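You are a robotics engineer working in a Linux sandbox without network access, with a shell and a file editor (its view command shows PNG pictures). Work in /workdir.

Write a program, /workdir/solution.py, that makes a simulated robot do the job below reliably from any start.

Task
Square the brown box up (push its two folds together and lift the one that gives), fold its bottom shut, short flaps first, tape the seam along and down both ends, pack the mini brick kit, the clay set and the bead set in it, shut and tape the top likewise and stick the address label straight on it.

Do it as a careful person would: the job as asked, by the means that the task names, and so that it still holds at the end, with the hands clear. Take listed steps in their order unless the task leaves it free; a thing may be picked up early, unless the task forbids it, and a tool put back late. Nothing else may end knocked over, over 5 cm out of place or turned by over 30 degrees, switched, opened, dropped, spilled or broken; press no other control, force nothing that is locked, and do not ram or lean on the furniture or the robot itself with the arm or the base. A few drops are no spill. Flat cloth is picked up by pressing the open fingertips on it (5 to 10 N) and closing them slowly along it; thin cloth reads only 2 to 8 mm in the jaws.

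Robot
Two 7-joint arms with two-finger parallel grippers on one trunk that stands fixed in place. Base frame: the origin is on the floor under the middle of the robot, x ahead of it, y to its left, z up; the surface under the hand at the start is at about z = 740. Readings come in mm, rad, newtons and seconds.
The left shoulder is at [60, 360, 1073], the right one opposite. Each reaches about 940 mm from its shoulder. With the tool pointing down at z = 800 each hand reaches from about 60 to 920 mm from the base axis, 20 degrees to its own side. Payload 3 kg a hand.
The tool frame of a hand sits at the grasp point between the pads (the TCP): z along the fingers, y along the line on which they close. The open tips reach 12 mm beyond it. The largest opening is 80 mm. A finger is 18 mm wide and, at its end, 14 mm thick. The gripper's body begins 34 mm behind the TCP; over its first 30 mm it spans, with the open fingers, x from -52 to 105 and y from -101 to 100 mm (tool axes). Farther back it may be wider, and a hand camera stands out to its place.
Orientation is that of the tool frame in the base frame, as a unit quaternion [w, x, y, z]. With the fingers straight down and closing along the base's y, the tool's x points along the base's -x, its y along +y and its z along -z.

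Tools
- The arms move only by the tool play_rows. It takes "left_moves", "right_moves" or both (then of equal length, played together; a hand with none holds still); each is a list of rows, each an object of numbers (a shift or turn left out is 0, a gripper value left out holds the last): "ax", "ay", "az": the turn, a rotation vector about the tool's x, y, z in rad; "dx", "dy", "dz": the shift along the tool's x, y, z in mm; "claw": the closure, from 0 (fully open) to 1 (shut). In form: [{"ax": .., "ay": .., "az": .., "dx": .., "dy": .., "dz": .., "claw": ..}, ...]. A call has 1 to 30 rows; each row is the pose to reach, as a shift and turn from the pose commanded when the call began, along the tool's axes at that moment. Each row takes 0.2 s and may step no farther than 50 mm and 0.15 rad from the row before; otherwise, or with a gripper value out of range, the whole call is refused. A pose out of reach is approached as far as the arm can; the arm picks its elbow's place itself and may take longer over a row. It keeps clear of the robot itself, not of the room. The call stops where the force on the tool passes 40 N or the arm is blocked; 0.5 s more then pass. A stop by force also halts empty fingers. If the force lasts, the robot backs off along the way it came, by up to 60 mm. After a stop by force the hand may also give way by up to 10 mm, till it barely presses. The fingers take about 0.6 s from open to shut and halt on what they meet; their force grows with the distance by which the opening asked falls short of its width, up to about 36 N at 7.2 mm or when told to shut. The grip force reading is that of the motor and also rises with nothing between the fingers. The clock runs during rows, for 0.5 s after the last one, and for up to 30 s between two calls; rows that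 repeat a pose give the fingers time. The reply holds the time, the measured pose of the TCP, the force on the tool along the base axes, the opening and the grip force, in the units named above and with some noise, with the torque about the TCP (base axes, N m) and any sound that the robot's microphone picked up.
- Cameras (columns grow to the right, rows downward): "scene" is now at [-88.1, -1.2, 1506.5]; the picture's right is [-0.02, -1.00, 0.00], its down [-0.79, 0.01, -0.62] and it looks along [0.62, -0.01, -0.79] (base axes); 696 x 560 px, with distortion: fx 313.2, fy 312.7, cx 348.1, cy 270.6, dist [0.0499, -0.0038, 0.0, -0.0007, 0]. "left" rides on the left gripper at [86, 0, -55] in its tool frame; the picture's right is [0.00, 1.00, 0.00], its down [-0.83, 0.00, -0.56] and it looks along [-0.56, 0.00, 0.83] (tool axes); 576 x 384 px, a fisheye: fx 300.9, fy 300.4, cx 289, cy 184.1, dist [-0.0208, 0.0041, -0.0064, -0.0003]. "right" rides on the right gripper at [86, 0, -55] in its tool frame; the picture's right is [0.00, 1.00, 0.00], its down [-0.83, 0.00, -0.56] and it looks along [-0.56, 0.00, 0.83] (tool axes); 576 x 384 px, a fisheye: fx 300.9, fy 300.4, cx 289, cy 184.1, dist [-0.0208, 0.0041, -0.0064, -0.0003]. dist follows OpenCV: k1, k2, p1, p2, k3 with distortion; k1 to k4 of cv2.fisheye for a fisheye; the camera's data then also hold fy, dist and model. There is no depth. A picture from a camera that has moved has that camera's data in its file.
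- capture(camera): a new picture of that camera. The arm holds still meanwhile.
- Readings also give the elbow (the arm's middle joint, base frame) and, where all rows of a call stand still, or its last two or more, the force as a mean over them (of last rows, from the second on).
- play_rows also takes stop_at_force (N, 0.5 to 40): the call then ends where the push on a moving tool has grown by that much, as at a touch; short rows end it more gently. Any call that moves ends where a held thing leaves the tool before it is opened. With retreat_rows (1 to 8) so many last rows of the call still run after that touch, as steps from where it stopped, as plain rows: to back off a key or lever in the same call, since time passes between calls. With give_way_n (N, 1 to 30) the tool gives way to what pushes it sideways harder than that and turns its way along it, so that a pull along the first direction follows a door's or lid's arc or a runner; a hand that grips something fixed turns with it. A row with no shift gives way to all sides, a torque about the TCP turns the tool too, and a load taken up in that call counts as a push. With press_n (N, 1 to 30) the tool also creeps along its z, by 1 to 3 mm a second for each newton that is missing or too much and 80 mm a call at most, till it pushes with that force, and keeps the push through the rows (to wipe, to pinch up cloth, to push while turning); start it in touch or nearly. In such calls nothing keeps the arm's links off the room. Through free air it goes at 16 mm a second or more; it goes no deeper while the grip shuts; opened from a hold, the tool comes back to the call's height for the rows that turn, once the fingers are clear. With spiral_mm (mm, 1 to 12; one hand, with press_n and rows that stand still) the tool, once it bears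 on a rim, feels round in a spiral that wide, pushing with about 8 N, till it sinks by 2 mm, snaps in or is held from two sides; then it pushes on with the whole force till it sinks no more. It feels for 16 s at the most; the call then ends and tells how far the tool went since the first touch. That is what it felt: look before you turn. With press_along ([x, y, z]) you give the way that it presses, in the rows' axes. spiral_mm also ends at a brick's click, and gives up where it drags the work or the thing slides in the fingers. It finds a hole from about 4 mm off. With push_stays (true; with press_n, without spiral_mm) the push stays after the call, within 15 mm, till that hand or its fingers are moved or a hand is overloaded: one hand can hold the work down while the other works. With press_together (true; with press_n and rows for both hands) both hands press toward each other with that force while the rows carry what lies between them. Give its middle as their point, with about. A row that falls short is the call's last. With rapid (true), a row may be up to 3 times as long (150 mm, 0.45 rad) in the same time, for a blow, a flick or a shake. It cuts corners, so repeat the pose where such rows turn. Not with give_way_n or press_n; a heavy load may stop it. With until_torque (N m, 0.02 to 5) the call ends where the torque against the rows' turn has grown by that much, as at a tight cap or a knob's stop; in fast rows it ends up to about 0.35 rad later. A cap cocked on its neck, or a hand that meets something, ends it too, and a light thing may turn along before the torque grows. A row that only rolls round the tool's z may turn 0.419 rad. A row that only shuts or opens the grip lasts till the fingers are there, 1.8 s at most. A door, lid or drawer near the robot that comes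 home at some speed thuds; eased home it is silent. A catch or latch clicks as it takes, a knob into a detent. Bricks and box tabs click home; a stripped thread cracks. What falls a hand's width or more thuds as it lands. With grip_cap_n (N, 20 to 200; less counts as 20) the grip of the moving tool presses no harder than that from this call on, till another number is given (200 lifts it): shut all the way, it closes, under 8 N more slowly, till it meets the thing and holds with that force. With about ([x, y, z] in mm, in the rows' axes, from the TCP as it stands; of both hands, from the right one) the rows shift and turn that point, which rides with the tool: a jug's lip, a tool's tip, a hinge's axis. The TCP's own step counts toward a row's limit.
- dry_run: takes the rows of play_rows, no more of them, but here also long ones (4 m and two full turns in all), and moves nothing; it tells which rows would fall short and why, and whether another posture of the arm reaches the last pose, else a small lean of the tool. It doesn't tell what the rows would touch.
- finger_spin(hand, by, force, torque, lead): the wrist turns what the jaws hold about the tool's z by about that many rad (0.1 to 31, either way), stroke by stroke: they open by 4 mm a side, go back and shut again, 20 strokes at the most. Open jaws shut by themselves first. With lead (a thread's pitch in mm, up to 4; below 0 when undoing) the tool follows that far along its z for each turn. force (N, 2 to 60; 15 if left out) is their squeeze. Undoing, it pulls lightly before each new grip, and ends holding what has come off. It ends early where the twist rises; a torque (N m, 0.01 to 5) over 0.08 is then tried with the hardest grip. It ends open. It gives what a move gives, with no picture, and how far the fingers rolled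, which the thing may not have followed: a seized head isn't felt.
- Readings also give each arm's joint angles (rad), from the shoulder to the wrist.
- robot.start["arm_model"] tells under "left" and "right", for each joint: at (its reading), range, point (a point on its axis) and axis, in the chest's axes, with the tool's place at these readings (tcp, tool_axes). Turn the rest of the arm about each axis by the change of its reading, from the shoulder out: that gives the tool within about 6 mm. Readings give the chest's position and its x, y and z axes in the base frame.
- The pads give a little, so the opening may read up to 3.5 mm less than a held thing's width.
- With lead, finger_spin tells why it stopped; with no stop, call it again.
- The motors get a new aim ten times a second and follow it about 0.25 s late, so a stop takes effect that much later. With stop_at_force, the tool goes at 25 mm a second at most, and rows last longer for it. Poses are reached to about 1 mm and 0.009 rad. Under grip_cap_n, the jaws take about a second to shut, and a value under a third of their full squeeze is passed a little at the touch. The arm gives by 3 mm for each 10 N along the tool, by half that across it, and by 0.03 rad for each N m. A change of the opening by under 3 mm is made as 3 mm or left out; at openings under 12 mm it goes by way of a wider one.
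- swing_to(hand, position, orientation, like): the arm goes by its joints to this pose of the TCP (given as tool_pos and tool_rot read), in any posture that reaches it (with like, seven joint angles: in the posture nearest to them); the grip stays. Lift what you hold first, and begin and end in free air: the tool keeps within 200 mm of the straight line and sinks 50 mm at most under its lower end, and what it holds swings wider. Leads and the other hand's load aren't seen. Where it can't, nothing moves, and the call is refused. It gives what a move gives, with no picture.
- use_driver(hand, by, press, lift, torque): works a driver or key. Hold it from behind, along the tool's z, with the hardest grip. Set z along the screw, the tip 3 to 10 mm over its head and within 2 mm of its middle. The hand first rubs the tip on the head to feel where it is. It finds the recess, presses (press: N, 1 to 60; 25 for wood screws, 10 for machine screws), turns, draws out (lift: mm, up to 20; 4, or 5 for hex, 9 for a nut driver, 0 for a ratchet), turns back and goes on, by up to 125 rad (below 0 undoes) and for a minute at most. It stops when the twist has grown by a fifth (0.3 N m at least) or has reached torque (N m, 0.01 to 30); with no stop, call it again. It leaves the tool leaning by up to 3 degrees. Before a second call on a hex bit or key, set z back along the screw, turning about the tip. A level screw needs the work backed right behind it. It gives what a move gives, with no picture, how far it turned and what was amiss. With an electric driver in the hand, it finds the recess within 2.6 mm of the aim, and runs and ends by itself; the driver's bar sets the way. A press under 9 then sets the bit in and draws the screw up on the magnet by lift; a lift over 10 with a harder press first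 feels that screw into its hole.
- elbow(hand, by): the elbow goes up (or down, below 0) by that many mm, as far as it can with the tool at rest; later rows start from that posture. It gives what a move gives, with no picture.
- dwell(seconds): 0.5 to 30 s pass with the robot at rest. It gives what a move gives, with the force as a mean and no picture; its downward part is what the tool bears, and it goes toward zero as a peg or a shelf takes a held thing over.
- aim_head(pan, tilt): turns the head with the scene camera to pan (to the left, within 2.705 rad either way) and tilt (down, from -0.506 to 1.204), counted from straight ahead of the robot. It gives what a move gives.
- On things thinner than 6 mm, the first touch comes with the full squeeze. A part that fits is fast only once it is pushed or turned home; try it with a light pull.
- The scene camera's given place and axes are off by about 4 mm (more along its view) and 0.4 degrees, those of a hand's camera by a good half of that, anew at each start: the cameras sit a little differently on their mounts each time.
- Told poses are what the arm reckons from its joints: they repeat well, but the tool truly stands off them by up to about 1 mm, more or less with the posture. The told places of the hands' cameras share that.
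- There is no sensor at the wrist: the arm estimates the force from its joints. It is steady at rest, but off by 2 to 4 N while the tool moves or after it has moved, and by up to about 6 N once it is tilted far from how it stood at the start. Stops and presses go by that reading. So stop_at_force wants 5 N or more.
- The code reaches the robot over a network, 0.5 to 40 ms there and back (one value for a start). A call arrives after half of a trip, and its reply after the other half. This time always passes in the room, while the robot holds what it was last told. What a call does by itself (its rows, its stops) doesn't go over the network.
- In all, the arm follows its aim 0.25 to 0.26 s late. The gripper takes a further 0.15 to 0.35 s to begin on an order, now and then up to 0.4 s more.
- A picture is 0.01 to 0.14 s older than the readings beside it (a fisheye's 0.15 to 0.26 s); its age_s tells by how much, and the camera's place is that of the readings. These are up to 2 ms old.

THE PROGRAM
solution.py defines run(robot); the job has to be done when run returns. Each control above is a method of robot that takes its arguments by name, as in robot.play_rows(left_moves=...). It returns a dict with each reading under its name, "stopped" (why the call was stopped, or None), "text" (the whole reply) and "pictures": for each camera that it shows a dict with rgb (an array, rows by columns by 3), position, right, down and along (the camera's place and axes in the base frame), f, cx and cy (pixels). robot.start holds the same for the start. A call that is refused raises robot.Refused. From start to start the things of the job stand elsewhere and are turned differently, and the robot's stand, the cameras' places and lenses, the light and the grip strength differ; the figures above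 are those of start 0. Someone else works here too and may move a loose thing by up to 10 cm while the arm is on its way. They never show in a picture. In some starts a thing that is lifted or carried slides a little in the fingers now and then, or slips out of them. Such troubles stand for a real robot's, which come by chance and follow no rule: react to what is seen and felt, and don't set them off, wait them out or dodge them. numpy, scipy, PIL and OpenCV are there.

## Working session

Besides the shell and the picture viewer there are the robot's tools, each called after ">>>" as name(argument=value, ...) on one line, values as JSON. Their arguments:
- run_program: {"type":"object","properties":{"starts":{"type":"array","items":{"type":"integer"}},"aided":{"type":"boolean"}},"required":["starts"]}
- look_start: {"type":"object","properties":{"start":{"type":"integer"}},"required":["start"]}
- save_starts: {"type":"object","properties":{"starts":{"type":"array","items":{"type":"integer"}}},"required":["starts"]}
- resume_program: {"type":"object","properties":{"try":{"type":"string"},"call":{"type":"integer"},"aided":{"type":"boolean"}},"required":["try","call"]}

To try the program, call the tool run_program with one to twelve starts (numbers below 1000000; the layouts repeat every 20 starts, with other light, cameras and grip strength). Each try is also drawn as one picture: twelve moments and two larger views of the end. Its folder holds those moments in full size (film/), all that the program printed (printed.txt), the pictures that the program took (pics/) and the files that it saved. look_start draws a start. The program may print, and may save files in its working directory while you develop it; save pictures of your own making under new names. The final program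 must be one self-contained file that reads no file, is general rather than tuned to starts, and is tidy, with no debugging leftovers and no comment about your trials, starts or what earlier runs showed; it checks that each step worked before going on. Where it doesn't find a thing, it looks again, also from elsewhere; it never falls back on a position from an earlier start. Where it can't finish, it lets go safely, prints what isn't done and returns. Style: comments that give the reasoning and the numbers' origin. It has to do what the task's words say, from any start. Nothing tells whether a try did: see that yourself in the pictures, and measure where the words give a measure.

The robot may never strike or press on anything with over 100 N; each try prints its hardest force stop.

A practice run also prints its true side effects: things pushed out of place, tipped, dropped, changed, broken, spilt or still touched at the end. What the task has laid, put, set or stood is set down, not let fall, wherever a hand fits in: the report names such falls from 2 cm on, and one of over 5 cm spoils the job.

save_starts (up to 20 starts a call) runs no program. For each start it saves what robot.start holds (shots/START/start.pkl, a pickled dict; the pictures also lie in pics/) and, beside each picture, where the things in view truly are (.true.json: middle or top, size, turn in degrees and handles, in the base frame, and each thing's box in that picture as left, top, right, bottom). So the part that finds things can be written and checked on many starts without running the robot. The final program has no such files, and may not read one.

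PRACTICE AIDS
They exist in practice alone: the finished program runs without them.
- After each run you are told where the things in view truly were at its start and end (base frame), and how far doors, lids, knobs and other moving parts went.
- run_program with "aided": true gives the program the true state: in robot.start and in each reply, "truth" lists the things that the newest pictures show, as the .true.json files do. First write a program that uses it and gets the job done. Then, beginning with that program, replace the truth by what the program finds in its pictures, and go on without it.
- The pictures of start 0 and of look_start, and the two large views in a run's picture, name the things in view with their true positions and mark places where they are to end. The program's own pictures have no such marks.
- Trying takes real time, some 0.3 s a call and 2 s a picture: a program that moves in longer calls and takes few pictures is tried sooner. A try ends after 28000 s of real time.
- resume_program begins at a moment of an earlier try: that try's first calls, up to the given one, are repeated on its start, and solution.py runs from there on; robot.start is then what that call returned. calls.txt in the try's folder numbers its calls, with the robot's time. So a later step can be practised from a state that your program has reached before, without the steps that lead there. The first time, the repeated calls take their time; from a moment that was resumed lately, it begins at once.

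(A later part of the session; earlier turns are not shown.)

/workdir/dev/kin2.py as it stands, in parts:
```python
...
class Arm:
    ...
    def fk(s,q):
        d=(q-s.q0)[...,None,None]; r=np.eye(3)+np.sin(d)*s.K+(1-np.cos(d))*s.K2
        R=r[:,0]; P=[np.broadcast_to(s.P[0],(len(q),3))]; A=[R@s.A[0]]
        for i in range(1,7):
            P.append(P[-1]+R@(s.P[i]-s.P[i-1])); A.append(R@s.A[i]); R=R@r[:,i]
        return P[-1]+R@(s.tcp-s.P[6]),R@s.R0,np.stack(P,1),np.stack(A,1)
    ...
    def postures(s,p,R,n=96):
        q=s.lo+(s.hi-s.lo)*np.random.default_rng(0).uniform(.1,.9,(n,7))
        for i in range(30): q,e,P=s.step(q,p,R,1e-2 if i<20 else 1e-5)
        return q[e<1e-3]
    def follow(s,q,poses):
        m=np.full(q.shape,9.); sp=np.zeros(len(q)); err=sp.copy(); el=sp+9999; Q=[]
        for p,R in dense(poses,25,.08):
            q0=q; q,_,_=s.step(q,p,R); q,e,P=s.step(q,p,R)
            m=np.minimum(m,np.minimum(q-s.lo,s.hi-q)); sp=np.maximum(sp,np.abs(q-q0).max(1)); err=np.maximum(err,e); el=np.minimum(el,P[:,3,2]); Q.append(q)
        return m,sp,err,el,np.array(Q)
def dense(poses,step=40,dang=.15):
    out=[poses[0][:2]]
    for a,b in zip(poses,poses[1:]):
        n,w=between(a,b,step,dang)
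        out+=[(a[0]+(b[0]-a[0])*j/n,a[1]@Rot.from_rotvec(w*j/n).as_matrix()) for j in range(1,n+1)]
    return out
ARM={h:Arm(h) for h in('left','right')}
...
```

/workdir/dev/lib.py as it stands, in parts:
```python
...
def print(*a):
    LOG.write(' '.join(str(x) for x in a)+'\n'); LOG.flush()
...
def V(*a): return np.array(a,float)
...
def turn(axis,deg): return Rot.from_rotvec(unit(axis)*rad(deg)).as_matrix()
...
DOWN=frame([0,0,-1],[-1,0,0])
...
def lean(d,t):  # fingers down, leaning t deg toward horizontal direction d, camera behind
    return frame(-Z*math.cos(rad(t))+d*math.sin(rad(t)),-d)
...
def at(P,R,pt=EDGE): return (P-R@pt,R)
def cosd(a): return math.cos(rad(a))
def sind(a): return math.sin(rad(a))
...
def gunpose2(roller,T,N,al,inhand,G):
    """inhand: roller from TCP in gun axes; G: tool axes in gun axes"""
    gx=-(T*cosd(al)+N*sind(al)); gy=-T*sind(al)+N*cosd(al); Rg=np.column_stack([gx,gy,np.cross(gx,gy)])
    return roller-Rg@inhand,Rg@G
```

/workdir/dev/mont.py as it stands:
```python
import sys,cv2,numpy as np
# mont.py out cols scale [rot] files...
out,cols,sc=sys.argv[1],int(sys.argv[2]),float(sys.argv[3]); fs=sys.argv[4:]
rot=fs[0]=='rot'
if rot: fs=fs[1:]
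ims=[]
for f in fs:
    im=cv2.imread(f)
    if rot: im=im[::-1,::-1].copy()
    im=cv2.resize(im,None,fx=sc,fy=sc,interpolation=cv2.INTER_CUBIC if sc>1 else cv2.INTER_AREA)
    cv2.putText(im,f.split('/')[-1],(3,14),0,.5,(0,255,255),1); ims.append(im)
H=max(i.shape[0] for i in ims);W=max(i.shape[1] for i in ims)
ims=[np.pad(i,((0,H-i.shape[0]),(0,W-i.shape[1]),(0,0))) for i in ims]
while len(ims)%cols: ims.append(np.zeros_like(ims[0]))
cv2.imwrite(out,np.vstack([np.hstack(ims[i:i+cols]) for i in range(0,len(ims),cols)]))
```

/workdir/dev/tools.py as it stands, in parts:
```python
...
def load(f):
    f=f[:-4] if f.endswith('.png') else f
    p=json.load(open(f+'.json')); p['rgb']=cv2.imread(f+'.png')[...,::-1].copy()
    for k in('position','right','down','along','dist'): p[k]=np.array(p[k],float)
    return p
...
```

```bash
cd /workdir && python3 dev/lay.py && ls shots/7/pics && python3 -c "
import json
d=json.load(open('shots/7/pics/000_scene.true.json'))
for t in d['things']: print(t)
"
```

```text
000_left.json
000_left.png
000_left.true.json
000_right.json
000_right.png
000_right.true.json
000_scene.json
000_scene.png
000_scene.true.json
{'name': 'brown box', 'centre': [470.0, -155.0, 742.0], 'size': [240.0, 101.0, 4.0], 'yaw': -90.0, 'tilt': 0, 'foot_top_z': [740.0, 743.0]}
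{'name': 'mini brick kit', 'centre': [314.0, 197.0, 760.0], 'size': [170.0, 56.0, 40.0], 'yaw': 87.0, 'tilt': 0, 'foot_top_z': [740.0, 780.0], 'box': [232, 307, 305, 336]}
{'name': 'brown box inside', 'top': [425.0, -155.0, 828.0], 'size': [228.0, 158.0], 'yaw': -90.0}
{'name': 'clay set', 'centre': [426.0, 196.0, 760.0], 'size': [150.0, 52.0, 40.0], 'yaw': -67.0, 'tilt': 0, 'foot_top_z': [740.0, 780.0], 'box': [245, 266, 305, 305]}
{'name': 'bead set', 'centre': [692.0, -53.0, 757.0], 'size': [130.0, 40.0, 34.0], 'yaw': 8.0, 'tilt': 0, 'foot_top_z': [740.0, 774.0], 'box': [352, 202, 371, 237]}
{'name': 'address label', 'centre': [570.0, 120.0, 815.0], 'size': [76.0, 114.0, 0.0], 'yaw': -90.0, 'tilt': 0, 'foot_top_z': [814.0, 816.0], 'box': [290, 220, 318, 249]}
{'name': 'label feeder', 'centre': [596.0, 120.0, 777.0], 'size': [120.0, 118.0, 75.0], 'yaw': -90.0, 'tilt': 0, 'foot_top_z': [740.0, 815.0], 'box': [283, 215, 327, 256]}
{'name': 'brown box back top flap', 'centre': [564.0, -325.0, 752.0], 'handles': [[599.0, -325.0, 752.0]], 'moves': 'turns', 'axis': [0.0, 1.0, 0.0], 'pivot': [521.0, -325.0, 752.0], 'now': 0.0, 'shut_open': [90.0, 0.0], 'box': [411, 238, 493, 259]}
{'name': 'brown box front top flap', 'centre': [564.0, -155.0, 742.0], 'handles': [[599.0, -155.0, 742.0]], 'moves': 'turns', 'axis': [0.0, -1.0, 0.0], 'pivot': [521.0, -155.0, 742.0], 'now': 0.0, 'shut_open': [90.0, 0.0], 'box': [357, 241, 414, 260]}
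{'name': 'brown box left top flap', 'centre': [560.0, -120.0, 749.0], 'handles': [[595.0, -120.0, 749.0]], 'moves': 'turns', 'axis': [0.0, 1.0, -0.03], 'pivot': [517.0, -120.0, 749.0], 'now': 0.0, 'shut_open': [90.0, 0.0], 'box': [357, 239, 413, 263]}
{'name': 'brown box back wall', 'centre': [470.0, -325.0, 752.0], 'moves': 'turns', 'axis': [-1.0, 0.0, 0.0], 'pivot': [470.0, -445.0, 750.0], 'now': 178.0, 'shut_open': [90.0, 0.0], 'box': [413, 259, 505, 288]}
{'name': 'brown box left wall', 'centre': [470.0, -120.0, 749.0], 'moves': 'turns', 'axis': [-1.0, 0.0, 0.0], 'pivot': [470.0, -205.0, 750.0], 'now': 2.0, 'shut_open': [90.0, 0.0], 'box': [357, 261, 418, 289]}
{'name': 'brown box back bottom flap', 'centre': [376.0, -325.0, 752.0], 'handles': [[342.0, -364.0, 752.0]], 'moves': 'turns', 'axis': [0.0, -1.0, 0.0], 'pivot': [419.0, -325.0, 752.0], 'now': 0.0, 'shut_open': [90.0, 0.0], 'box': [419, 287, 513, 316]}
{'name': 'brown box front bottom flap', 'centre': [376.0, -155.0, 742.0], 'handles': [[341.0, -116.0, 742.0]], 'moves': 'turns', 'axis': [0.0, 1.0, 0.0], 'pivot': [419.0, -155.0, 742.0], 'now': 0.0, 'shut_open': [90.0, 0.0], 'box': [359, 290, 448, 317]}
{'name': 'brown box left bottom flap', 'centre': [380.0, -120.0, 749.0], 'handles': [[345.0, -147.0, 750.0]], 'moves': 'turns', 'axis': [0.0, -1.0, 0.03], 'pivot': [423.0, -120.0, 749.0], 'now': 0.0, 'shut_open': [90.0, 0.0], 'box': [359, 287, 421, 315]}
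{'name': 'box leaflet', 'centre': [869.0, -260.0, 873.0], 'size': [420.0, 193.0, 265.0], 'yaw': -90.0, 'tilt': 0, 'foot_top_z': [740.0, 1005.0], 'box': [358, 107, 488, 206]}
```

View /workdir/m.png

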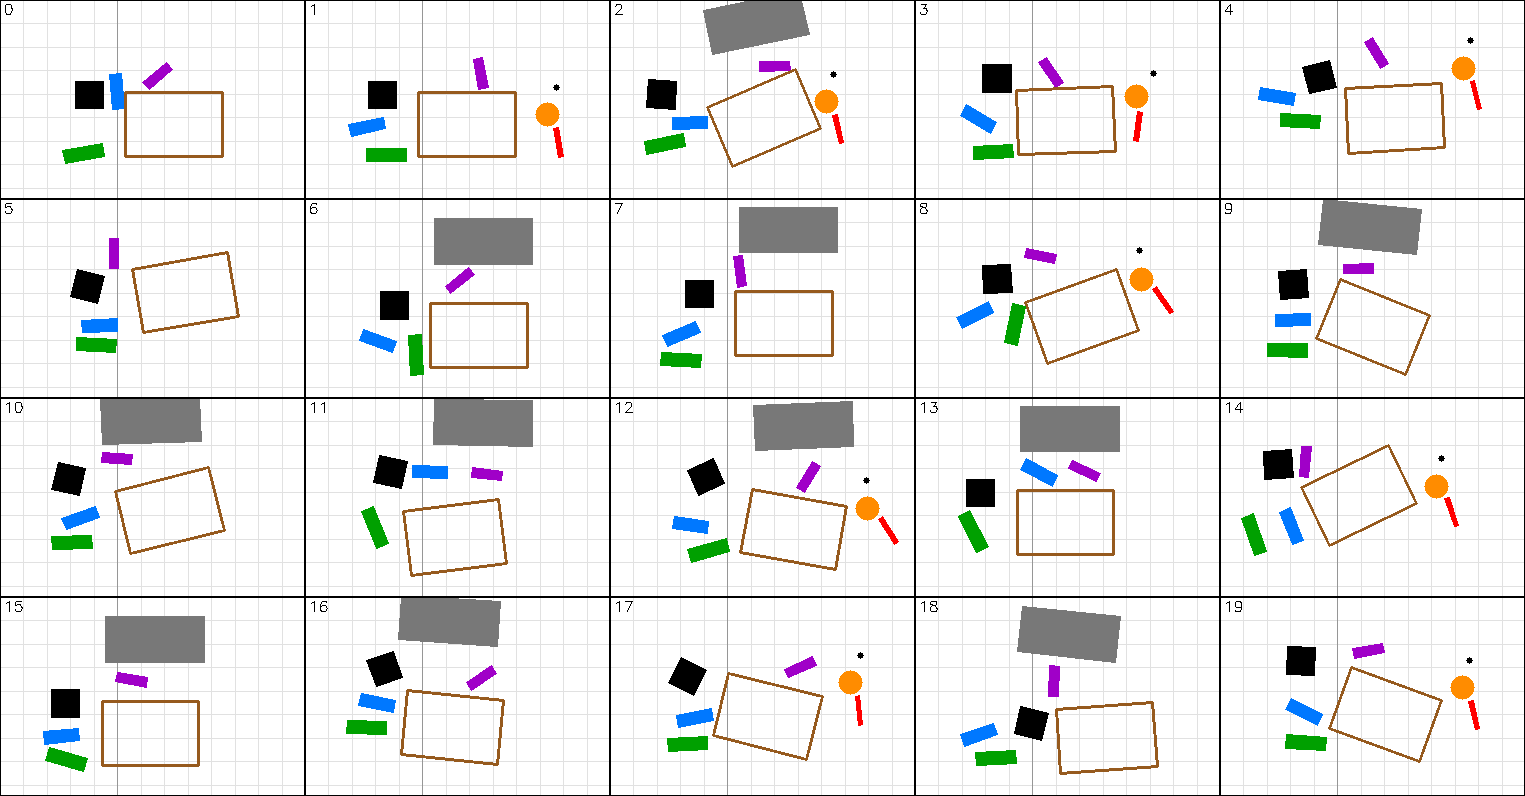

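View /workdir/start0/pics/000_scene.png

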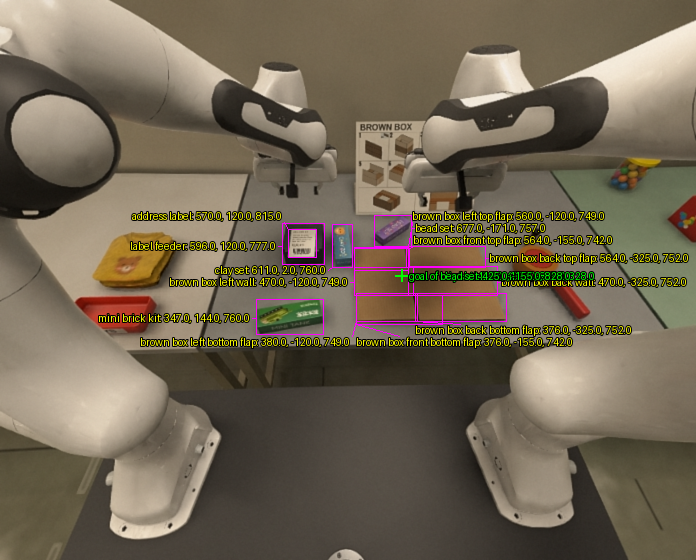

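```bash
cd /workdir && python3 -c "
import pickle,numpy as np
S=pickle.load(open('shots/7/start.pkl','rb'))
m=S['arm_model']['right']
for k,v in m.items(): print(k,v)
print(S['arm_model'].keys())
" && python3 dev/mont.py m.png 3 0.72 shots/{1,4,5,8,12,14}/pics/000_scene.png
```

```text
at [0.18291, -0.00262, 0.07295, 2.19754, 0.00052, 0.94859, 0.25569]
range [[-2.86234, 2.86234], [-1.72788, 1.72788], [-2.86234, 2.86234], [0.10472, 3.03687], [-2.86234, 2.86234], [-0.57596, 3.12414], [-3.64774, 2.07694]]
point [[60.0, -360.0, 0.0], [60.0, -360.0, 0.0], [59.2, -360.2, 316.0], [139.0, -339.3, 316.2], [487.1, -248.2, 158.8], [487.1, -248.2, 158.8], [572.0, -226.0, 51.6]]
axis [[0.0, 0.0, 1.0], [-0.182, 0.9833, 0.0], [-0.0026, -0.0005, 1.0], [-0.2532, 0.9674, -0.0002], [0.7851, 0.2054, -0.5844], [-0.2529, 0.9675, 0.0002], [-0.0019, -0.0003, -1.0]]
slides [False, False, False, False, False, False, False]
tcp [571.8, -226.0, -48.4]
tool_axes [[-1.0, 0.0, 0.0019], [0.0, 1.0, -0.0003], [-0.0019, -0.0003, -1.0]]
dict_keys(['left', 'right'])
```

View /workdir/m.png

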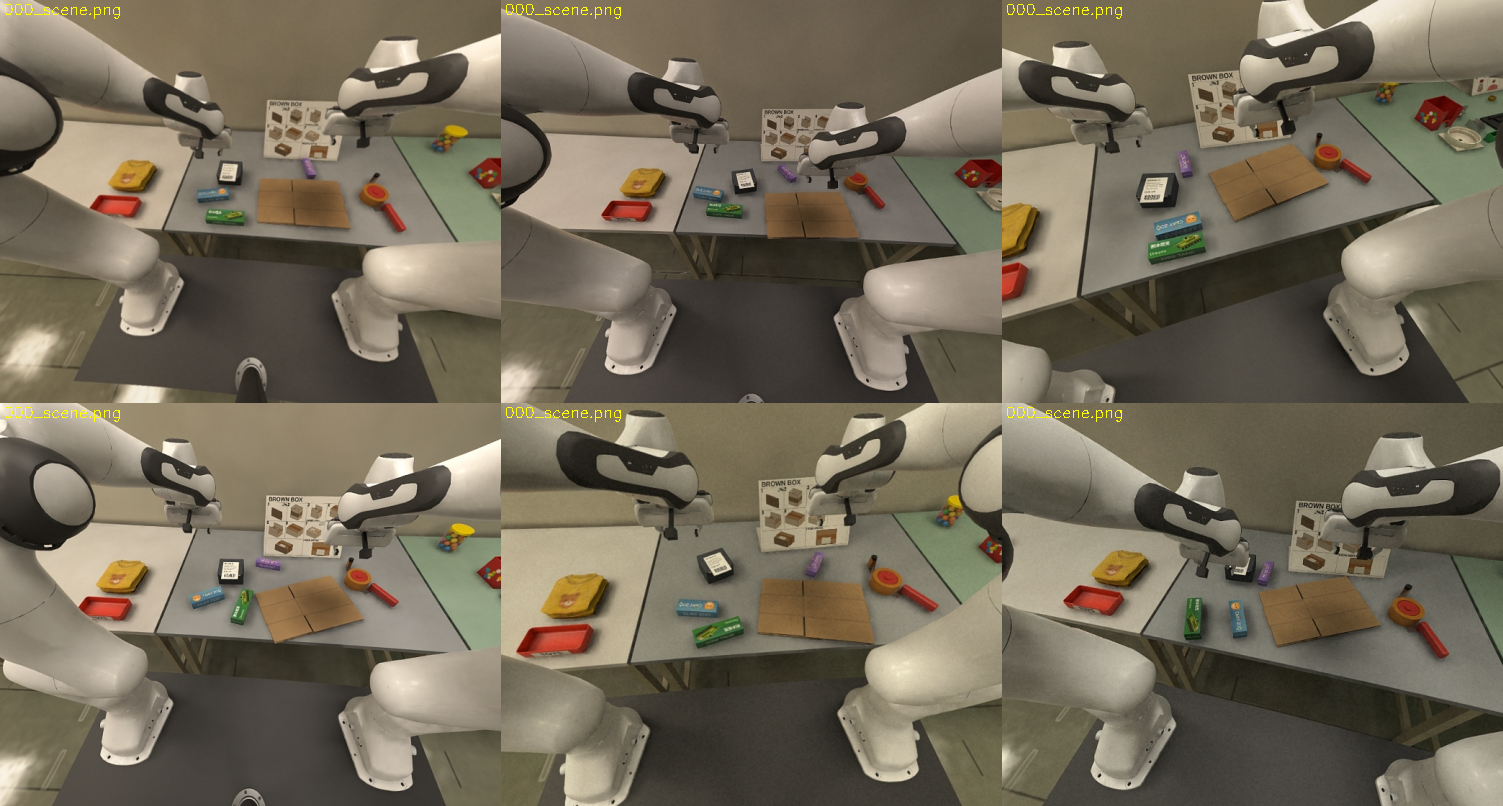

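```bash
cd /workdir && cat > dev/study.py <<'EOF'
from kin2 import *
import itertools
HAND=np.array([[0,0,0,16],[0,0,-22,22],[0,70,-68,36],[0,-70,-68,36],[0,0,-68,42],[88,0,-65,22],[0,0,-125,55],[0,0,-175,58]],float)
def spheres(h,Q):
    a=ARM[h]; p,R,P,A=a.fk(Q); L=[]
    for t in np.linspace(0,1,5): L.append((P[:,1]+(P[:,2]-P[:,1])*t*.85,68))
    L.append((P[:,3],80))
    e=P[:,5]-A[:,4]*384
    for t in np.linspace(.15,1,5): L.append((e+(P[:,5]-e)*t,70))
    L.append((P[:,6],62))
    C=np.stack([c for c,r in L],1); r=np.array([r for c,r in L],float)
    H=p[:,None]+np.einsum('nij,kj->nki',R,HAND[:,:3])
    return np.concatenate([C,H],1),np.r_[r,HAND[:,3]]
def gap(A,B):
    (a,ra),(b,rb)=A,B
    return (np.linalg.norm(a[...,:,None,:]-b[...,None,:,:],axis=-1)-ra[:,None]-rb).min((-1,-2))
GUN=np.array([[-140,-17,0,22],[-100,-17,0,22],[34,7.5,0,56],[100,-25,0,32],[141,-50,0,26]],float)
def gunpath(c,T,top,GR,a0,a1,a2):
    ih=V(186.5,-33.5,0)
    P=lambda a,b,al:gunpose2(V(c[0],c[1],top+b)+T*a,T,Z,al,ih,GR)
    return [P(-160,-50,a0),P(-135,-50,a0),P(-135,0,a0),P(-123,12,min(a0,90)),P(-80,12,min(a0,85))],[P(-80,12,min(a0,85)),P(0,12,(min(a0,90)+a1)/2),P(123,12,a1),P(135,0,a2),P(135,-50,a2),P(140,-50,55)]
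def right(c,T,top,GR,al):
    A,B=gunpath(c,T,top,GR,*al); a=ARM['right']; q=a.postures(*A[0],64)
    if not len(q): return None
    m,sp,err,el,Q=a.follow(q,A+B[1:]); sc=np.minimum(m.min(1),(.45-sp)*1.5)-np.maximum(0,1000-el)/200-50*np.maximum(err-.01,0)
    out=[]
    for i in np.argsort(-sc)[:12]:
        if sc[i]<.08: break
        S=spheres('right',Q[:,i]); p,R,_,_=a.fk(Q[:,i]); Rg=R@GR.T
        g=p[:,None]+np.einsum('nij,kj->nki',Rg,GUN[:,:3]-V(-45,-17,0))
        own=gap((S[0][:,:11],S[1][:11]),(g,GUN[:,3])).min()
        out.append((min(sc[i],own/100),sc[i],own,Q[:,i],(np.concatenate([S[0],g],1),np.r_[S[1],GUN[:,3]]),len(dense(A,25,.08))))
    return sorted(out,key=lambda x:-x[0])[:4]
def hold(P,R,RS):
    a=ARM['left']; q=a.postures(*at(P,R,V(0,0,12)),48)
    if not len(q): return -1,0
    m=np.minimum(q-a.lo,a.hi-q).min(1); S=spheres('left',q); el=a.fk(q)[2][:,3,2]
    g=gap((S[0][:,None],S[1]),(RS[0][None,::2],RS[1])).min(1)
    sc=np.minimum(m,(g-20)/150)-np.maximum(0,1000-el)/200; i=sc.argmax(); return sc[i],g[i]
GRIPS={'plain':DOWN,'p15':DOWN@turn(Y,15),'m15':DOWN@turn(Y,-15),'flip':DOWN@turn(Z,180),'f30':DOWN@turn(Z,180)@turn(Y,30)}
if __name__=='__main__':
  for Td in eval(sys.argv[1]):
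    T=V(cosd(Td),sind(Td),0); side=-np.cross(Z,T)   # away from the right hand
    for c in((450,-240),(500,-160),(540,-240),(430,-150)):
        rows=[]
        for gn in('plain','p15','f30'):
          for al in((95,42,40),(95,42,25)):
            res=[]
            for top in(929,845):
                r=right(c,T,top,GRIPS[gn],al)
                if not r: res=None; break
                b=None
                for sc,jm,own,Q,S,n in r[:2]:
                    C=V(c[0],c[1],top); SA=(S[0][:n],S[1]); SB=(S[0][n:],S[1])
                    A1=max(hold(C+T*70,lean(-T,t)@turn(Z,f),SA)+(t,f) for t in(0,30) for f in(0,180))
                    A3=max(hold(C+T*a,lean(-side,t)@turn(Z,180),SA)+(t,a) for t in(55,) for a in(30,70))
                    B=max(hold(C+T*a+side*55,lean(-side,t)@turn(Z,180),SB)+(t,a) for t in(55,) for a in(-50,0))
                    tot=min(sc,max(A1[0],A3[0]),B[0])
                    if b is None or tot>b[0]: b=(tot,f'j{jm:.2f} own{own:.0f} A1 {A1[0]:.2f}/{A1[1]:.0f} A3 {A3[0]:.2f}/{A3[1]:.0f} B {B[0]:.2f}/{B[1]:.0f}')
                res.append(b)
            if res: rows.append((min(res[0][0],res[1][0]),gn,al[2],res[0][1],res[1][1]))
        if rows: r=max(rows); print(Td,c,f'{r[0]:.2f}',*r[1:4],'|',r[4],flush=True)
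        else: print(Td,c,'none',flush=True)
EOF
cd dev; export OMP_NUM_THREADS=1; (time python3 study.py "(90,110,130,150)" > /tmp/s1.txt) 2>&1 | grep real & python3 study.py "(170,200,230,255,275)" > /tmp/s2.txt; wait; cat /tmp/s1.txt /tmp/s2.txt
```

```text
real	0m12.885s
90 (450, -240) none
90 (500, -160) -1.00 f30 40 j0.27 own100 A1 0.46/89 A3 0.18/47 B -1.00/0 | j0.22 own98 A1 0.42/83 A3 0.18/47 B -1.00/0
90 (540, -240) -1.00 f30 40 j0.40 own104 A1 0.50/94 A3 -1.00/0 B -1.00/0 | j0.28 own103 A1 0.48/92 A3 -1.00/0 B -1.00/0
90 (430, -150) none
110 (450, -240) -1.00 f30 40 j0.19 own108 A1 0.51/97 A3 0.18/47 B -1.00/0 | j0.12 own98 A1 0.60/110 A3 0.18/47 B -1.00/0
110 (500, -160) -0.36 f30 40 j0.40 own108 A1 0.51/97 A3 0.18/47 B -0.32/-28 | j0.25 own99 A1 0.58/108 A3 0.18/47 B -0.36/-34
110 (540, -240) -1.00 f30 40 j0.39 own108 A1 0.50/96 A3 0.18/47 B -1.00/0 | j0.23 own87 A1 0.56/105 A3 0.18/47 B -1.00/0
110 (430, -150) -0.18 f30 40 j0.23 own108 A1 0.56/104 A3 0.18/47 B -0.18/-7 | j0.11 own100 A1 0.50/96 A3 0.18/47 B -0.18/-7
130 (450, -240) none
130 (500, -160) -0.18 f30 40 j0.19 own82 A1 0.60/110 A3 0.18/47 B -0.18/-7 | j0.24 own95 A1 0.51/96 A3 0.18/47 B -0.18/-7
130 (540, -240) -0.18 f30 40 j0.28 own92 A1 0.43/84 A3 0.18/47 B -0.18/-7 | j0.10 own119 A1 0.60/110 A3 0.18/47 B -0.18/-7
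130 (430, -150) -0.18 f30 40 j0.17 own83 A1 0.58/108 A3 0.18/47 B -0.18/-7 | j0.16 own84 A1 0.41/81 A3 0.18/47 B -0.18/-7
150 (450, -240) none
150 (500, -160) none
150 (540, -240) none
150 (430, -150) none
170 (450, -240) none
170 (500, -160) none
170 (540, -240) none
170 (430, -150) none
200 (450, -240) -0.18 p15 40 j0.24 own-8 A1 0.03/25 A3 0.18/47 B -0.18/-7 | j0.21 own-6 A1 0.37/75 A3 0.18/47 B -0.18/-7
200 (500, -160) -0.18 plain 40 j0.19 own40 A1 -0.25/-17 A3 0.18/47 B -0.18/-7 | j0.21 own55 A1 0.04/26 A3 0.18/47 B -0.18/-7
200 (540, -240) -0.18 p15 40 j0.46 own63 A1 -0.39/-39 A3 0.17/46 B -0.18/-7 | j0.44 own48 A1 -0.18/-7 A3 0.18/47 B -0.18/-7
200 (430, -150) -0.18 p15 40 j0.11 own7 A1 -0.04/14 A3 0.18/47 B -0.18/-7 | j0.11 own23 A1 0.21/52 A3 0.18/47 B -0.18/-7
230 (450, -240) -0.18 p15 40 j0.53 own70 A1 -0.16/-4 A3 0.18/47 B -0.18/-7 | j0.52 own70 A1 -0.01/19 A3 0.18/47 B -0.18/-7
230 (500, -160) -0.26 p15 40 j0.43 own46 A1 -0.39/-38 A3 0.18/47 B -0.26/-20 | j0.37 own45 A1 -0.36/-33 A3 0.18/47 B -0.18/-7
230 (540, -240) none
230 (430, -150) -0.18 p15 40 j0.52 own54 A1 -0.15/-2 A3 0.18/47 B -0.18/-7 | j0.51 own67 A1 0.01/21 A3 0.18/47 B -0.18/-7
255 (450, -240) -0.18 p15 40 j0.42 own17 A1 -0.40/-39 A3 0.18/47 B -0.18/-7 | j0.53 own39 A1 -0.25/-18 A3 0.18/47 B -0.18/-7
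255 (500, -160) -0.18 f30 40 j0.37 own54 A1 -0.31/-27 A3 0.01/22 B -0.18/-7 | j0.43 own65 A1 -0.05/13 A3 0.18/47 B -0.18/-7
255 (540, -240) none
255 (430, -150) -0.18 p15 25 j0.50 own41 A1 -0.24/-16 A3 0.18/47 B -0.18/-7 | j0.52 own61 A1 -0.22/-13 A3 0.18/47 B -0.18/-7
275 (450, -240) -0.18 plain 40 j0.45 own0 A1 -0.20/-10 A3 0.18/47 B -0.18/-7 | j0.53 own26 A1 -0.06/11 A3 0.18/47 B -0.18/-7
275 (500, -160) -0.18 f30 40 j0.37 own25 A1 -0.39/-39 A3 0.01/22 B -0.18/-7 | j0.42 own32 A1 -0.17/-5 A3 0.18/47 B -0.18/-7
275 (540, -240) -0.18 f30 40 j0.21 own-7 A1 -1.00/0 A3 0.09/34 B -0.18/-7 | j0.19 own15 A1 -1.00/0 A3 0.18/47 B -0.18/-7
275 (430, -150) -0.18 p15 25 j0.33 own-12 A1 -0.39/-38 A3 0.02/23 B -0.18/-7 | j0.46 own18 A1 -0.30/-25 A3 0.18/47 B -0.18/-7
```

```bash
cd /workdir/dev && python3 - <<'EOF'
s=open('study.py').read()
s=s.replace("[34,7.5,0,56],[100,-25,0,32]","[34,40,0,28],[34,-25,0,28],[70,7,0,28],[0,7,0,28],[100,-25,0,28]")
s=s.replace("hold(C+T*a+side*55,lean(-side,t)@turn(Z,180),SB)+(t,a) for t in(55,) for a in(-50,0))","hold(C+T*a+side*68,lean(-side,t)@turn(Z,f),SB)+(t,a) for t in(25,45) for a in(-70,20) for f in (0,180))")
s=s.replace("(g-20)/150","(g-5)/100")
s=s.replace("for c in((450,-240),(500,-160),(540,-240),(430,-150))","for c in((460,-240),(500,-160),(540,-240),(450,-120),(560,-130))")
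s=s.replace("for al in((95,42,40),(95,42,25))","for al in((95,42,40),(95,42,20),(80,30,20))").replace("al[2],res","al,res")
open('study.py','w').write(s)
EOF
export OMP_NUM_THREADS=1; python3 study.py "(80,95,105,115,125,135)" > /tmp/s1.txt & python3 study.py "(210,225,240,255)" > /tmp/s2.txt; wait; cat /tmp/s1.txt /tmp/s2.txt | grep -v none
```

```text
80 (500, -160) -1.00 f30 (80, 30, 20) j0.18 own96 A1 0.65/70 A3 -1.00/0 B -1.00/0 | j0.10 own93 A1 0.56/61 A3 -1.00/0 B -1.00/0
80 (540, -240) -1.00 f30 (95, 42, 40) j0.27 own106 A1 0.87/92 A3 -1.00/0 B -1.00/0 | j0.24 own98 A1 0.82/87 A3 -1.00/0 B -1.00/0
80 (560, -130) -1.00 plain (95, 42, 40) j0.14 own115 A1 0.76/81 A3 -1.00/0 B -1.00/0 | j0.15 own115 A1 0.68/73 A3 -1.00/0 B -1.00/0
95 (460, -240) -0.43 f30 (95, 42, 40) j0.20 own108 A1 0.90/95 A3 0.42/47 B -0.43/-38 | j0.10 own100 A1 0.78/83 A3 0.42/47 B -0.25/-20
95 (500, -160) -0.39 f30 (95, 42, 40) j0.32 own105 A1 0.84/89 A3 0.42/47 B -0.39/-34 | j0.23 own103 A1 0.77/82 A3 0.42/47 B -0.12/-7
95 (540, -240) -1.00 f30 (95, 42, 40) j0.43 own108 A1 0.89/94 A3 -1.00/0 B -1.00/0 | j0.24 own108 A1 0.85/90 A3 -1.00/0 B -1.00/0
95 (450, -120) 0.13 f30 (95, 42, 40) j0.18 own101 A1 0.72/88 A3 0.42/47 B 0.21/26 | j0.13 own97 A1 0.72/77 A3 0.42/47 B 0.21/26
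95 (560, -130) -1.00 f30 (95, 42, 40) j0.30 own100 A1 0.84/89 A3 -1.00/0 B -1.00/0 | j0.31 own107 A1 0.77/82 A3 -1.00/0 B -0.80/-75
105 (460, -240) 0.13 f30 (80, 30, 20) j0.21 own108 A1 0.75/80 A3 0.42/47 B 0.21/26 | j0.13 own99 A1 0.70/92 A3 0.42/47 B 0.21/26
105 (500, -160) 0.21 f30 (95, 42, 40) j0.39 own109 A1 0.89/94 A3 0.42/47 B 0.21/26 | j0.26 own106 A1 0.83/91 A3 0.42/47 B 0.21/26
105 (540, -240) -1.00 f30 (95, 42, 40) j0.40 own108 A1 0.84/98 A3 -1.00/0 B -1.00/0 | j0.33 own103 A1 0.71/76 A3 -1.00/0 B -1.00/0
105 (450, -120) 0.21 f30 (80, 30, 20) j0.28 own101 A1 0.67/76 A3 0.42/47 B 0.26/31 | j0.21 own97 A1 0.71/84 A3 0.42/47 B 0.30/35
105 (560, -130) -0.19 f30 (95, 42, 40) j0.50 own109 A1 0.75/90 A3 0.42/47 B -0.19/-14 | j0.18 own98 A1 0.80/85 A3 0.42/47 B -0.03/2
115 (460, -240) 0.14 f30 (95, 42, 40) j0.15 own107 A1 0.72/79 A3 0.42/47 B 0.30/35 | j0.14 own84 A1 0.71/80 A3 0.42/47 B 0.30/35
115 (500, -160) 0.24 f30 (95, 42, 20) j0.39 own108 A1 0.76/99 A3 0.42/47 B 0.30/35 | j0.24 own98 A1 0.80/90 A3 0.42/47 B 0.30/35
115 (540, -240) 0.21 f30 (95, 42, 40) j0.35 own111 A1 0.72/90 A3 0.42/47 B 0.21/26 | j0.24 own98 A1 0.72/84 A3 0.42/47 B 0.21/26
115 (450, -120) 0.24 f30 (95, 42, 40) j0.33 own108 A1 0.65/72 A3 0.42/47 B 0.30/35 | j0.24 own99 A1 0.68/94 A3 0.42/47 B 0.30/35
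115 (560, -130) 0.21 f30 (80, 30, 20) j0.51 own108 A1 0.74/79 A3 0.42/47 B 0.21/26 | j0.31 own107 A1 0.72/85 A3 0.42/47 B 0.21/26
125 (460, -240) 0.10 f30 (95, 42, 40) j0.22 own88 A1 0.73/78 A3 0.42/47 B 0.30/35 | j0.10 own83 A1 0.66/79 A3 0.42/47 B 0.30/35
125 (500, -160) 0.26 f30 (80, 30, 20) j0.34 own107 A1 0.71/77 A3 0.42/47 B 0.30/35 | j0.26 own99 A1 0.64/73 A3 0.42/47 B 0.30/35
125 (540, -240) 0.22 f30 (80, 30, 20) j0.29 own84 A1 0.74/79 A3 0.42/47 B 0.30/35 | j0.22 own99 A1 0.70/75 A3 0.42/47 B 0.30/35
125 (450, -120) 0.24 f30 (95, 42, 40) j0.29 own108 A1 0.61/72 A3 0.42/47 B 0.30/35 | j0.24 own98 A1 0.66/81 A3 0.42/47 B 0.30/35
125 (560, -130) 0.22 f30 (80, 30, 20) j0.50 own110 A1 0.72/77 A3 0.42/47 B 0.30/35 | j0.22 own104 A1 0.71/78 A3 0.42/47 B 0.30/35
135 (500, -160) 0.22 f30 (95, 42, 40) j0.30 own93 A1 0.71/76 A3 0.42/47 B 0.30/35 | j0.22 own93 A1 0.61/66 A3 0.42/47 B 0.30/35
135 (450, -120) 0.21 f30 (95, 42, 40) j0.24 own94 A1 0.63/71 A3 0.42/47 B 0.30/35 | j0.21 own93 A1 0.68/76 A3 0.42/47 B 0.30/35
135 (560, -130) 0.13 f30 (95, 42, 40) j0.39 own90 A1 0.71/76 A3 0.42/47 B 0.30/35 | j0.13 own120 A1 0.66/80 A3 0.42/47 B 0.30/35
210 (460, -240) 0.23 p15 (95, 42, 40) j0.39 own34 A1 -0.32/-27 A3 0.42/47 B 0.28/35 | j0.48 own35 A1 0.38/43 A3 0.30/47 B 0.23/28
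210 (500, -160) 0.30 plain (95, 42, 40) j0.36 own57 A1 -0.30/-25 A3 0.42/47 B 0.30/35 | j0.34 own70 A1 0.34/39 A3 0.25/47 B 0.30/35
210 (540, -240) 0.27 plain (95, 42, 40) j0.41 own50 A1 -0.49/-44 A3 0.42/47 B 0.30/35 | j0.39 own55 A1 -0.16/-11 A3 0.40/47 B 0.27/34
210 (450, -120) 0.28 p15 (95, 42, 40) j0.28 own40 A1 0.61/66 A3 0.40/47 B 0.30/35 | j0.31 own41 A1 0.32/37 A3 0.17/47 B 0.30/35
210 (560, -130) 0.30 p15 (80, 30, 20) j0.42 own44 A1 -0.39/-34 A3 0.42/47 B 0.30/35 | j0.38 own41 A1 -0.20/-15 A3 0.31/41 B 0.30/35
225 (460, -240) 0.21 p15 (95, 42, 40) j0.52 own77 A1 -0.10/-5 A3 0.42/47 B 0.30/35 | j0.52 own64 A1 0.10/15 A3 0.42/47 B 0.21/26
225 (500, -160) 0.19 plain (95, 42, 40) j0.43 own46 A1 -0.41/-36 A3 0.42/47 B 0.19/35 | j0.41 own48 A1 -0.13/-8 A3 0.35/47 B 0.21/26
225 (540, -240) 0.20 plain (80, 30, 20) j0.47 own74 A1 -0.39/-34 A3 0.42/47 B 0.30/35 | j0.47 own49 A1 -0.04/1 A3 0.42/47 B 0.20/35
225 (450, -120) 0.21 p15 (95, 42, 40) j0.50 own53 A1 -0.19/-14 A3 0.42/47 B 0.21/26 | j0.48 own49 A1 -0.02/3 A3 0.30/47 B 0.21/26
225 (560, -130) 0.21 f30 (80, 30, 20) j0.37 own68 A1 0.38/43 A3 0.42/47 B 0.22/35 | j0.38 own68 A1 0.64/69 A3 0.29/47 B 0.21/26
240 (460, -240) 0.30 p15 (80, 30, 20) j0.51 own48 A1 -0.17/-12 A3 0.42/47 B 0.30/35 | j0.52 own62 A1 0.02/7 A3 0.42/47 B 0.30/35
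240 (500, -160) 0.24 plain (80, 30, 20) j0.49 own70 A1 -0.04/1 A3 0.42/47 B 0.30/35 | j0.48 own55 A1 0.07/12 A3 0.42/47 B 0.24/35
240 (540, -240) 0.30 plain (80, 30, 20) j0.45 own47 A1 -0.86/-81 A3 0.34/39 B 0.30/35 | j0.42 own44 A1 -0.37/-32 A3 0.42/47 B 0.30/35
240 (450, -120) 0.21 p15 (95, 42, 40) j0.48 own56 A1 -0.13/-8 A3 0.42/47 B 0.30/35 | j0.46 own54 A1 -0.21/-16 A3 0.42/47 B 0.21/26
240 (560, -130) 0.21 f30 (80, 30, 20) j0.35 own68 A1 -0.11/-6 A3 0.42/47 B 0.30/35 | j0.38 own68 A1 0.03/8 A3 0.42/47 B 0.21/26
255 (460, -240) 0.23 plain (95, 42, 40) j0.52 own25 A1 -0.25/-20 A3 0.42/47 B 0.23/28 | j0.53 own50 A1 -0.01/4 A3 0.42/47 B 0.30/35
255 (500, -160) 0.30 plain (80, 30, 20) j0.49 own39 A1 -0.49/-44 A3 0.31/36 B 0.30/35 | j0.47 own59 A1 -0.23/-18 A3 0.42/47 B 0.30/35
255 (540, -240) 0.26 f30 (80, 30, 20) j0.33 own36 A1 -1.00/0 A3 0.42/47 B 0.30/35 | j0.26 own42 A1 -1.00/0 A3 0.42/47 B 0.30/35
255 (450, -120) 0.30 p15 (95, 42, 20) j0.48 own46 A1 -0.44/-39 A3 0.30/35 B 0.30/35 | j0.42 own60 A1 -0.38/-33 A3 0.36/47 B 0.30/35
```

```bash
cd /workdir/dev && cut -c1-200 ../runs/018_start7/log.txt | head -40; cat > study2.py <<'EOF'
from study import *
def cands(h,poses,k=10):
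    a=ARM[h]; q=a.postures(*poses[0][:2],48)
    if not len(q): return []
    m,sp,err,el,Q=a.follow(q,poses); sc=np.minimum(m.min(1),(.45-sp)*1.5)-np.maximum(0,1050-el)/200-50*np.maximum(err-.01,0)
    return [(sc[i],spheres(h,Q[np.linspace(0,len(Q)-1,7).astype(int),i])) for i in np.argsort(-sc)[:k]]
def pair(Ls,Rs):
    A=[x for L in Ls for x in cands('left',L)]; B=[x for R in Rs for x in cands('right',R)]
    if not A or not B: return f'none({len(A)},{len(B)})'
    b=max((min(a[0],b[0],(gap(a[1],b[1]).min()+10)/100),a[0],b[0],gap(a[1],b[1]).min()) for a in A for b in B)
    return f'{b[1]:.2f}/{b[2]:.2f}/{b[3]:.0f}'
for psi in eval(sys.argv[1]):
  u=V(cosd(psi),sind(psi),0); v=np.cross(u,Z)
  for c in((460,-220),(500,-160),(540,-240),(450,-120),(560,-130)):
    o=f'{psi} {c}'
    for top in(929,845):
        C=V(*c,top)
        sh=lambda s,f:[(C+s*u*(123.5-a+54)+Z*(b+6),lean(f*v,0)) for a,b in((-20,120),(-8,55),(37,0),(30,-30))]
        lo=lambda s,f:[at(C+s*v*(88.5-a)+Z*b,lean(-s*v,20)@turn(Z,f)) for a,b in((-60,120),(-50,0),(-6,60),(46,0))]
        o+=' short '+pair([sh(1,f) for f in(1,-1)],[sh(-1,f) for f in(1,-1)])+' long '+pair([lo(1,0)],[lo(-1,0)])
    for a0,a1 in((-45,45),(45,-45)):
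        hd=lambda s:[at(V(*c,z)+s*u*123.5,turn(u,a)@lean(-s*u,48)) for z,a in((850,a0),(1000,a0),(1000,0),(1000,a1),(850,a1))]
        o+=' Q '+pair([hd(1)],[hd(-1)])
    print(o,flush=True)
EOF
export OMP_NUM_THREADS=1; python3 study2.py "(100,107)" > /tmp/s1.txt & python3 study2.py "(114,121)" > /tmp/s2.txt; wait; cat /tmp/s1.txt /tmp/s2.txt
```

```text
   # 1 ['heard: rip']
corner 30 F [ 1.  -1.3  0.6] L [ 0.   2.9 24.4] tq [-0.34 -0.09 -0.18] w 22.0 err [1.1 0.6 1.2]
corner 60 F [ 0.4  0.5 -0.6] L [-0.4  1.3 23.4] tq [-0.15 -0.01 -0.22] w 22.0 err [0.5 1.1 1.2]
corner 90 F [ 0.2  0.4 -0.1] L [-0.6  2.4 24.6] tq [-0.11 -0.08 -0.19] w 22.0 err [0.2 0.4 2.1]
a -110 b 11.0 F [ 0.1  0.3 -0.7] L [ 0.7  3.5 23.5] tq [ 0.02 -0.15 -0.05] w 22.0 err [0.7 0.5 2.5]
a -80 b 9.0 F [ 1.3 -0.1  1.1] L [ 0.8  3.2 23.8] tq [ 0.03  0.1  -0.08] w 22.0 err [0.5 0.5 3. ]
a -50 b 7.2 F [ 0.8 -1.2  1.2] L [ 0.8  3.8 24. ] tq [-0.01  0.11 -0.1 ] w 22.0 err [0.9 1.3 3.9]
[9] t=202.1  | l p[ 519  100 1040] F[-0.4 -2.  -0.2] w80.1 | r p[ 474 -274 1122] F[-0.3  0.  -4.7] w22.0
      box [389.0, -160.0, 876.0] -90.0 90 bbf=90 bw=92 fbf=90 ftf=1 lbf=98 ltf=-1 lw=88 rbf=96 rw=88
   # 11 ['heard: snap, rip, rip']
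a 0 b 5.5 F [-0.8  1.6  1.9] L [-0.1  0.3  0.6] tq [-0.06 -0.09 -0.18] w 22.0 err [-0.5  0.8  6.7]
   # 12 ['heard: rip, rip']
a 50 b 4.0 F [ 0.7 -0.6  8.6] L [ 0.  -0.7  2.2] tq [-0.44  0.21 -0.22] w 22.0 err [ 0.3 -1.   8.2]
   SHORT right [  0.7 -71.   21.6] 0.18907202591517253 [-0.922, -0.85, 1.593, 1.99, 2.845, -0.583, -2.293]
   # 13 ['right hand out of reach, approached as far as the arm can: row 1 (row 1: joint 5, 6 at its end (1 is at the sh']
a 90 b 4.4 F [ 0.2 -0.3  8.5] L [ 0.2 -0.7  2.1] tq [-0.49  0.17 -0.25] w 22.0 err [0. 0. 0.]
   SHORT right [   0.8 -107.2   28.5] 0.2550126655797716 [-0.934, -0.864, 1.613, 1.976, 2.836, -0.588, -2.292]
   # 14 ['right hand out of reach, approached as far as the arm can: row 2 (row 2: joint 5, 6 at its end (1 is at the sh']
a 118 b 4.9 F [ 0.7 -0.5 13.1] L [ 0.3 -0.3  2.9] tq [-0.83  0.32 -0.25] w 22.0 err [0. 0. 0.]
[15] t=212.0  | l p[558 330 991] F[ 0.3 -0.3  2.9] w80.1 | r p[ 473  -56 1118] F[ 0.7 -2.1  8.1] w22.0
      box [391.0, -160.0, 876.0] -90.0 90 bbf=90 bw=92 fbf=90 ftf=1 lbf=98 ltf=-1 lw=88 rbf=96 rtf=1 rw=88
      q [-0.64 -0.03  0.61  2.33  0.47  0.9  -1.91] [-0.93 -0.86  1.61  1.98  2.84 -0.59 -2.29]
   SHORT right [   0.9 -131.4   40.6] 0.3655087880949706 [-0.937, -0.876, 1.621, 1.97, 2.829, -0.586, -2.292]
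   # 16 ['right hand out of reach, approached as far as the arm can: row 2 (row 2: joint 5, 6 at its end (1 is at the sh']
corner 20 F [ 1.1  0.3 14.7] L [ 0.1 -0.4  2. ] tq [-0.93  0.18 -0.21] w 22.0 err [0. 0. 0.]
   SHORT right [   1.4 -133.6   45.2] 0.3805105190286173 [-0.949, -0.876, 1.639, 1.957, 2.822, -0.593, -2.299]
   # 17 ['right hand out of reach, approached as far as the arm can: row 2 (row 2: joint 5, 6 at its end (1 is at the sh']
100 (460, -220) short 0.58/0.51/69 long none(0,5) short 0.59/0.51/69 long none(0,1) Q none(0,10) Q -1.88/0.32/203
100 (500, -160) short 0.59/0.60/69 long none(0,10) short 0.59/0.58/69 long none(0,10) Q none(0,10) Q -0.91/0.38/168
100 (540, -240) short 0.61/0.61/69 long none(0,10) short 0.59/0.60/69 long none(0,10) Q 0.01/0.56/245 Q 0.01/0.56/238
100 (450, -120) short 0.57/0.51/62 long 0.54/0.04/54 short 0.56/0.51/69 long 0.57/0.02/52 Q none(0,10) Q -3.82/0.22/187
100 (560, -130) short 0.59/0.61/69 long none(0,10) short 0.59/0.60/69 long none(0,10) Q 0.10/0.54/149 Q 0.10/0.52/174
107 (460, -220) short 0.55/0.56/69 long none(0,1) short 0.57/0.55/69 long none(0,0) Q 0.02/0.43/100 Q -0.16/0.40/203
107 (500, -160) short 0.58/0.61/48 long none(0,10) short 0.57/0.60/69 long none(0,10) Q none(0,10) Q -1.92/0.46/244
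107 (540, -240) short 0.58/0.61/59 long none(0,10) short 0.59/0.60/69 long none(0,10) Q -0.09/0.57/84 Q -0.02/0.57/218
107 (450, -120) short 0.54/0.55/57 long 0.58/0.00/54 short 0.48/0.56/69 long 0.59/-1.13/54 Q none(0,10) Q -4.48/0.32/84
107 (560, -130) short 0.59/0.61/69 long none(0,10) short 0.59/0.60/69 long none(0,10) Q none(0,10) Q -1.63/0.53/163
114 (460, -220) short 0.57/0.61/65 long none(9,0) short 0.57/0.59/69 long none(10,0) Q 0.20/0.52/116 Q 0.12/0.52/116
114 (500, -160) short 0.54/0.61/68 long 0.33/0.04/54 short 0.57/0.60/69 long 0.57/0.02/54 Q 0.07/0.57/110 Q -0.09/0.57/100
114 (540, -240) short 0.58/0.61/59 long none(0,10) short 0.58/0.60/58 long none(0,10) Q 0.11/0.57/118 Q 0.07/0.55/157
114 (450, -120) short 0.54/0.60/69 long 0.60/-1.25/54 short 0.47/0.58/69 long none(10,0) Q -4.68/0.42/125 Q 0.05/0.42/112
114 (560, -130) short 0.57/0.62/69 long none(0,10) short 0.57/0.61/69 long none(0,10) Q none(0,10) Q -0.26/0.55/87
121 (460, -220) short 0.58/0.60/60 long 0.57/-6.10/54 short 0.56/0.58/69 long none(10,0) Q 0.03/0.58/121 Q 0.19/0.58/113
121 (500, -160) short 0.56/0.61/61 long 0.57/0.05/54 short 0.56/0.61/69 long 0.61/0.03/54 Q 0.22/0.58/119 Q 0.25/0.57/121
121 (540, -240) short 0.58/0.61/52 long none(0,10) short 0.58/0.60/44 long none(0,10) Q 0.34/0.56/129 Q 0.33/0.56/124
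121 (450, -120) short 0.56/0.61/69 long 0.61/-1.12/54 short 0.51/0.59/66 long none(10,0) Q 0.23/0.53/122 Q 0.10/0.51/122
121 (560, -130) short 0.53/0.62/58 long none(0,10) short 0.57/0.62/61 long 0.55/0.23/54 Q 0.12/0.54/114 Q -0.01/0.54/108
```

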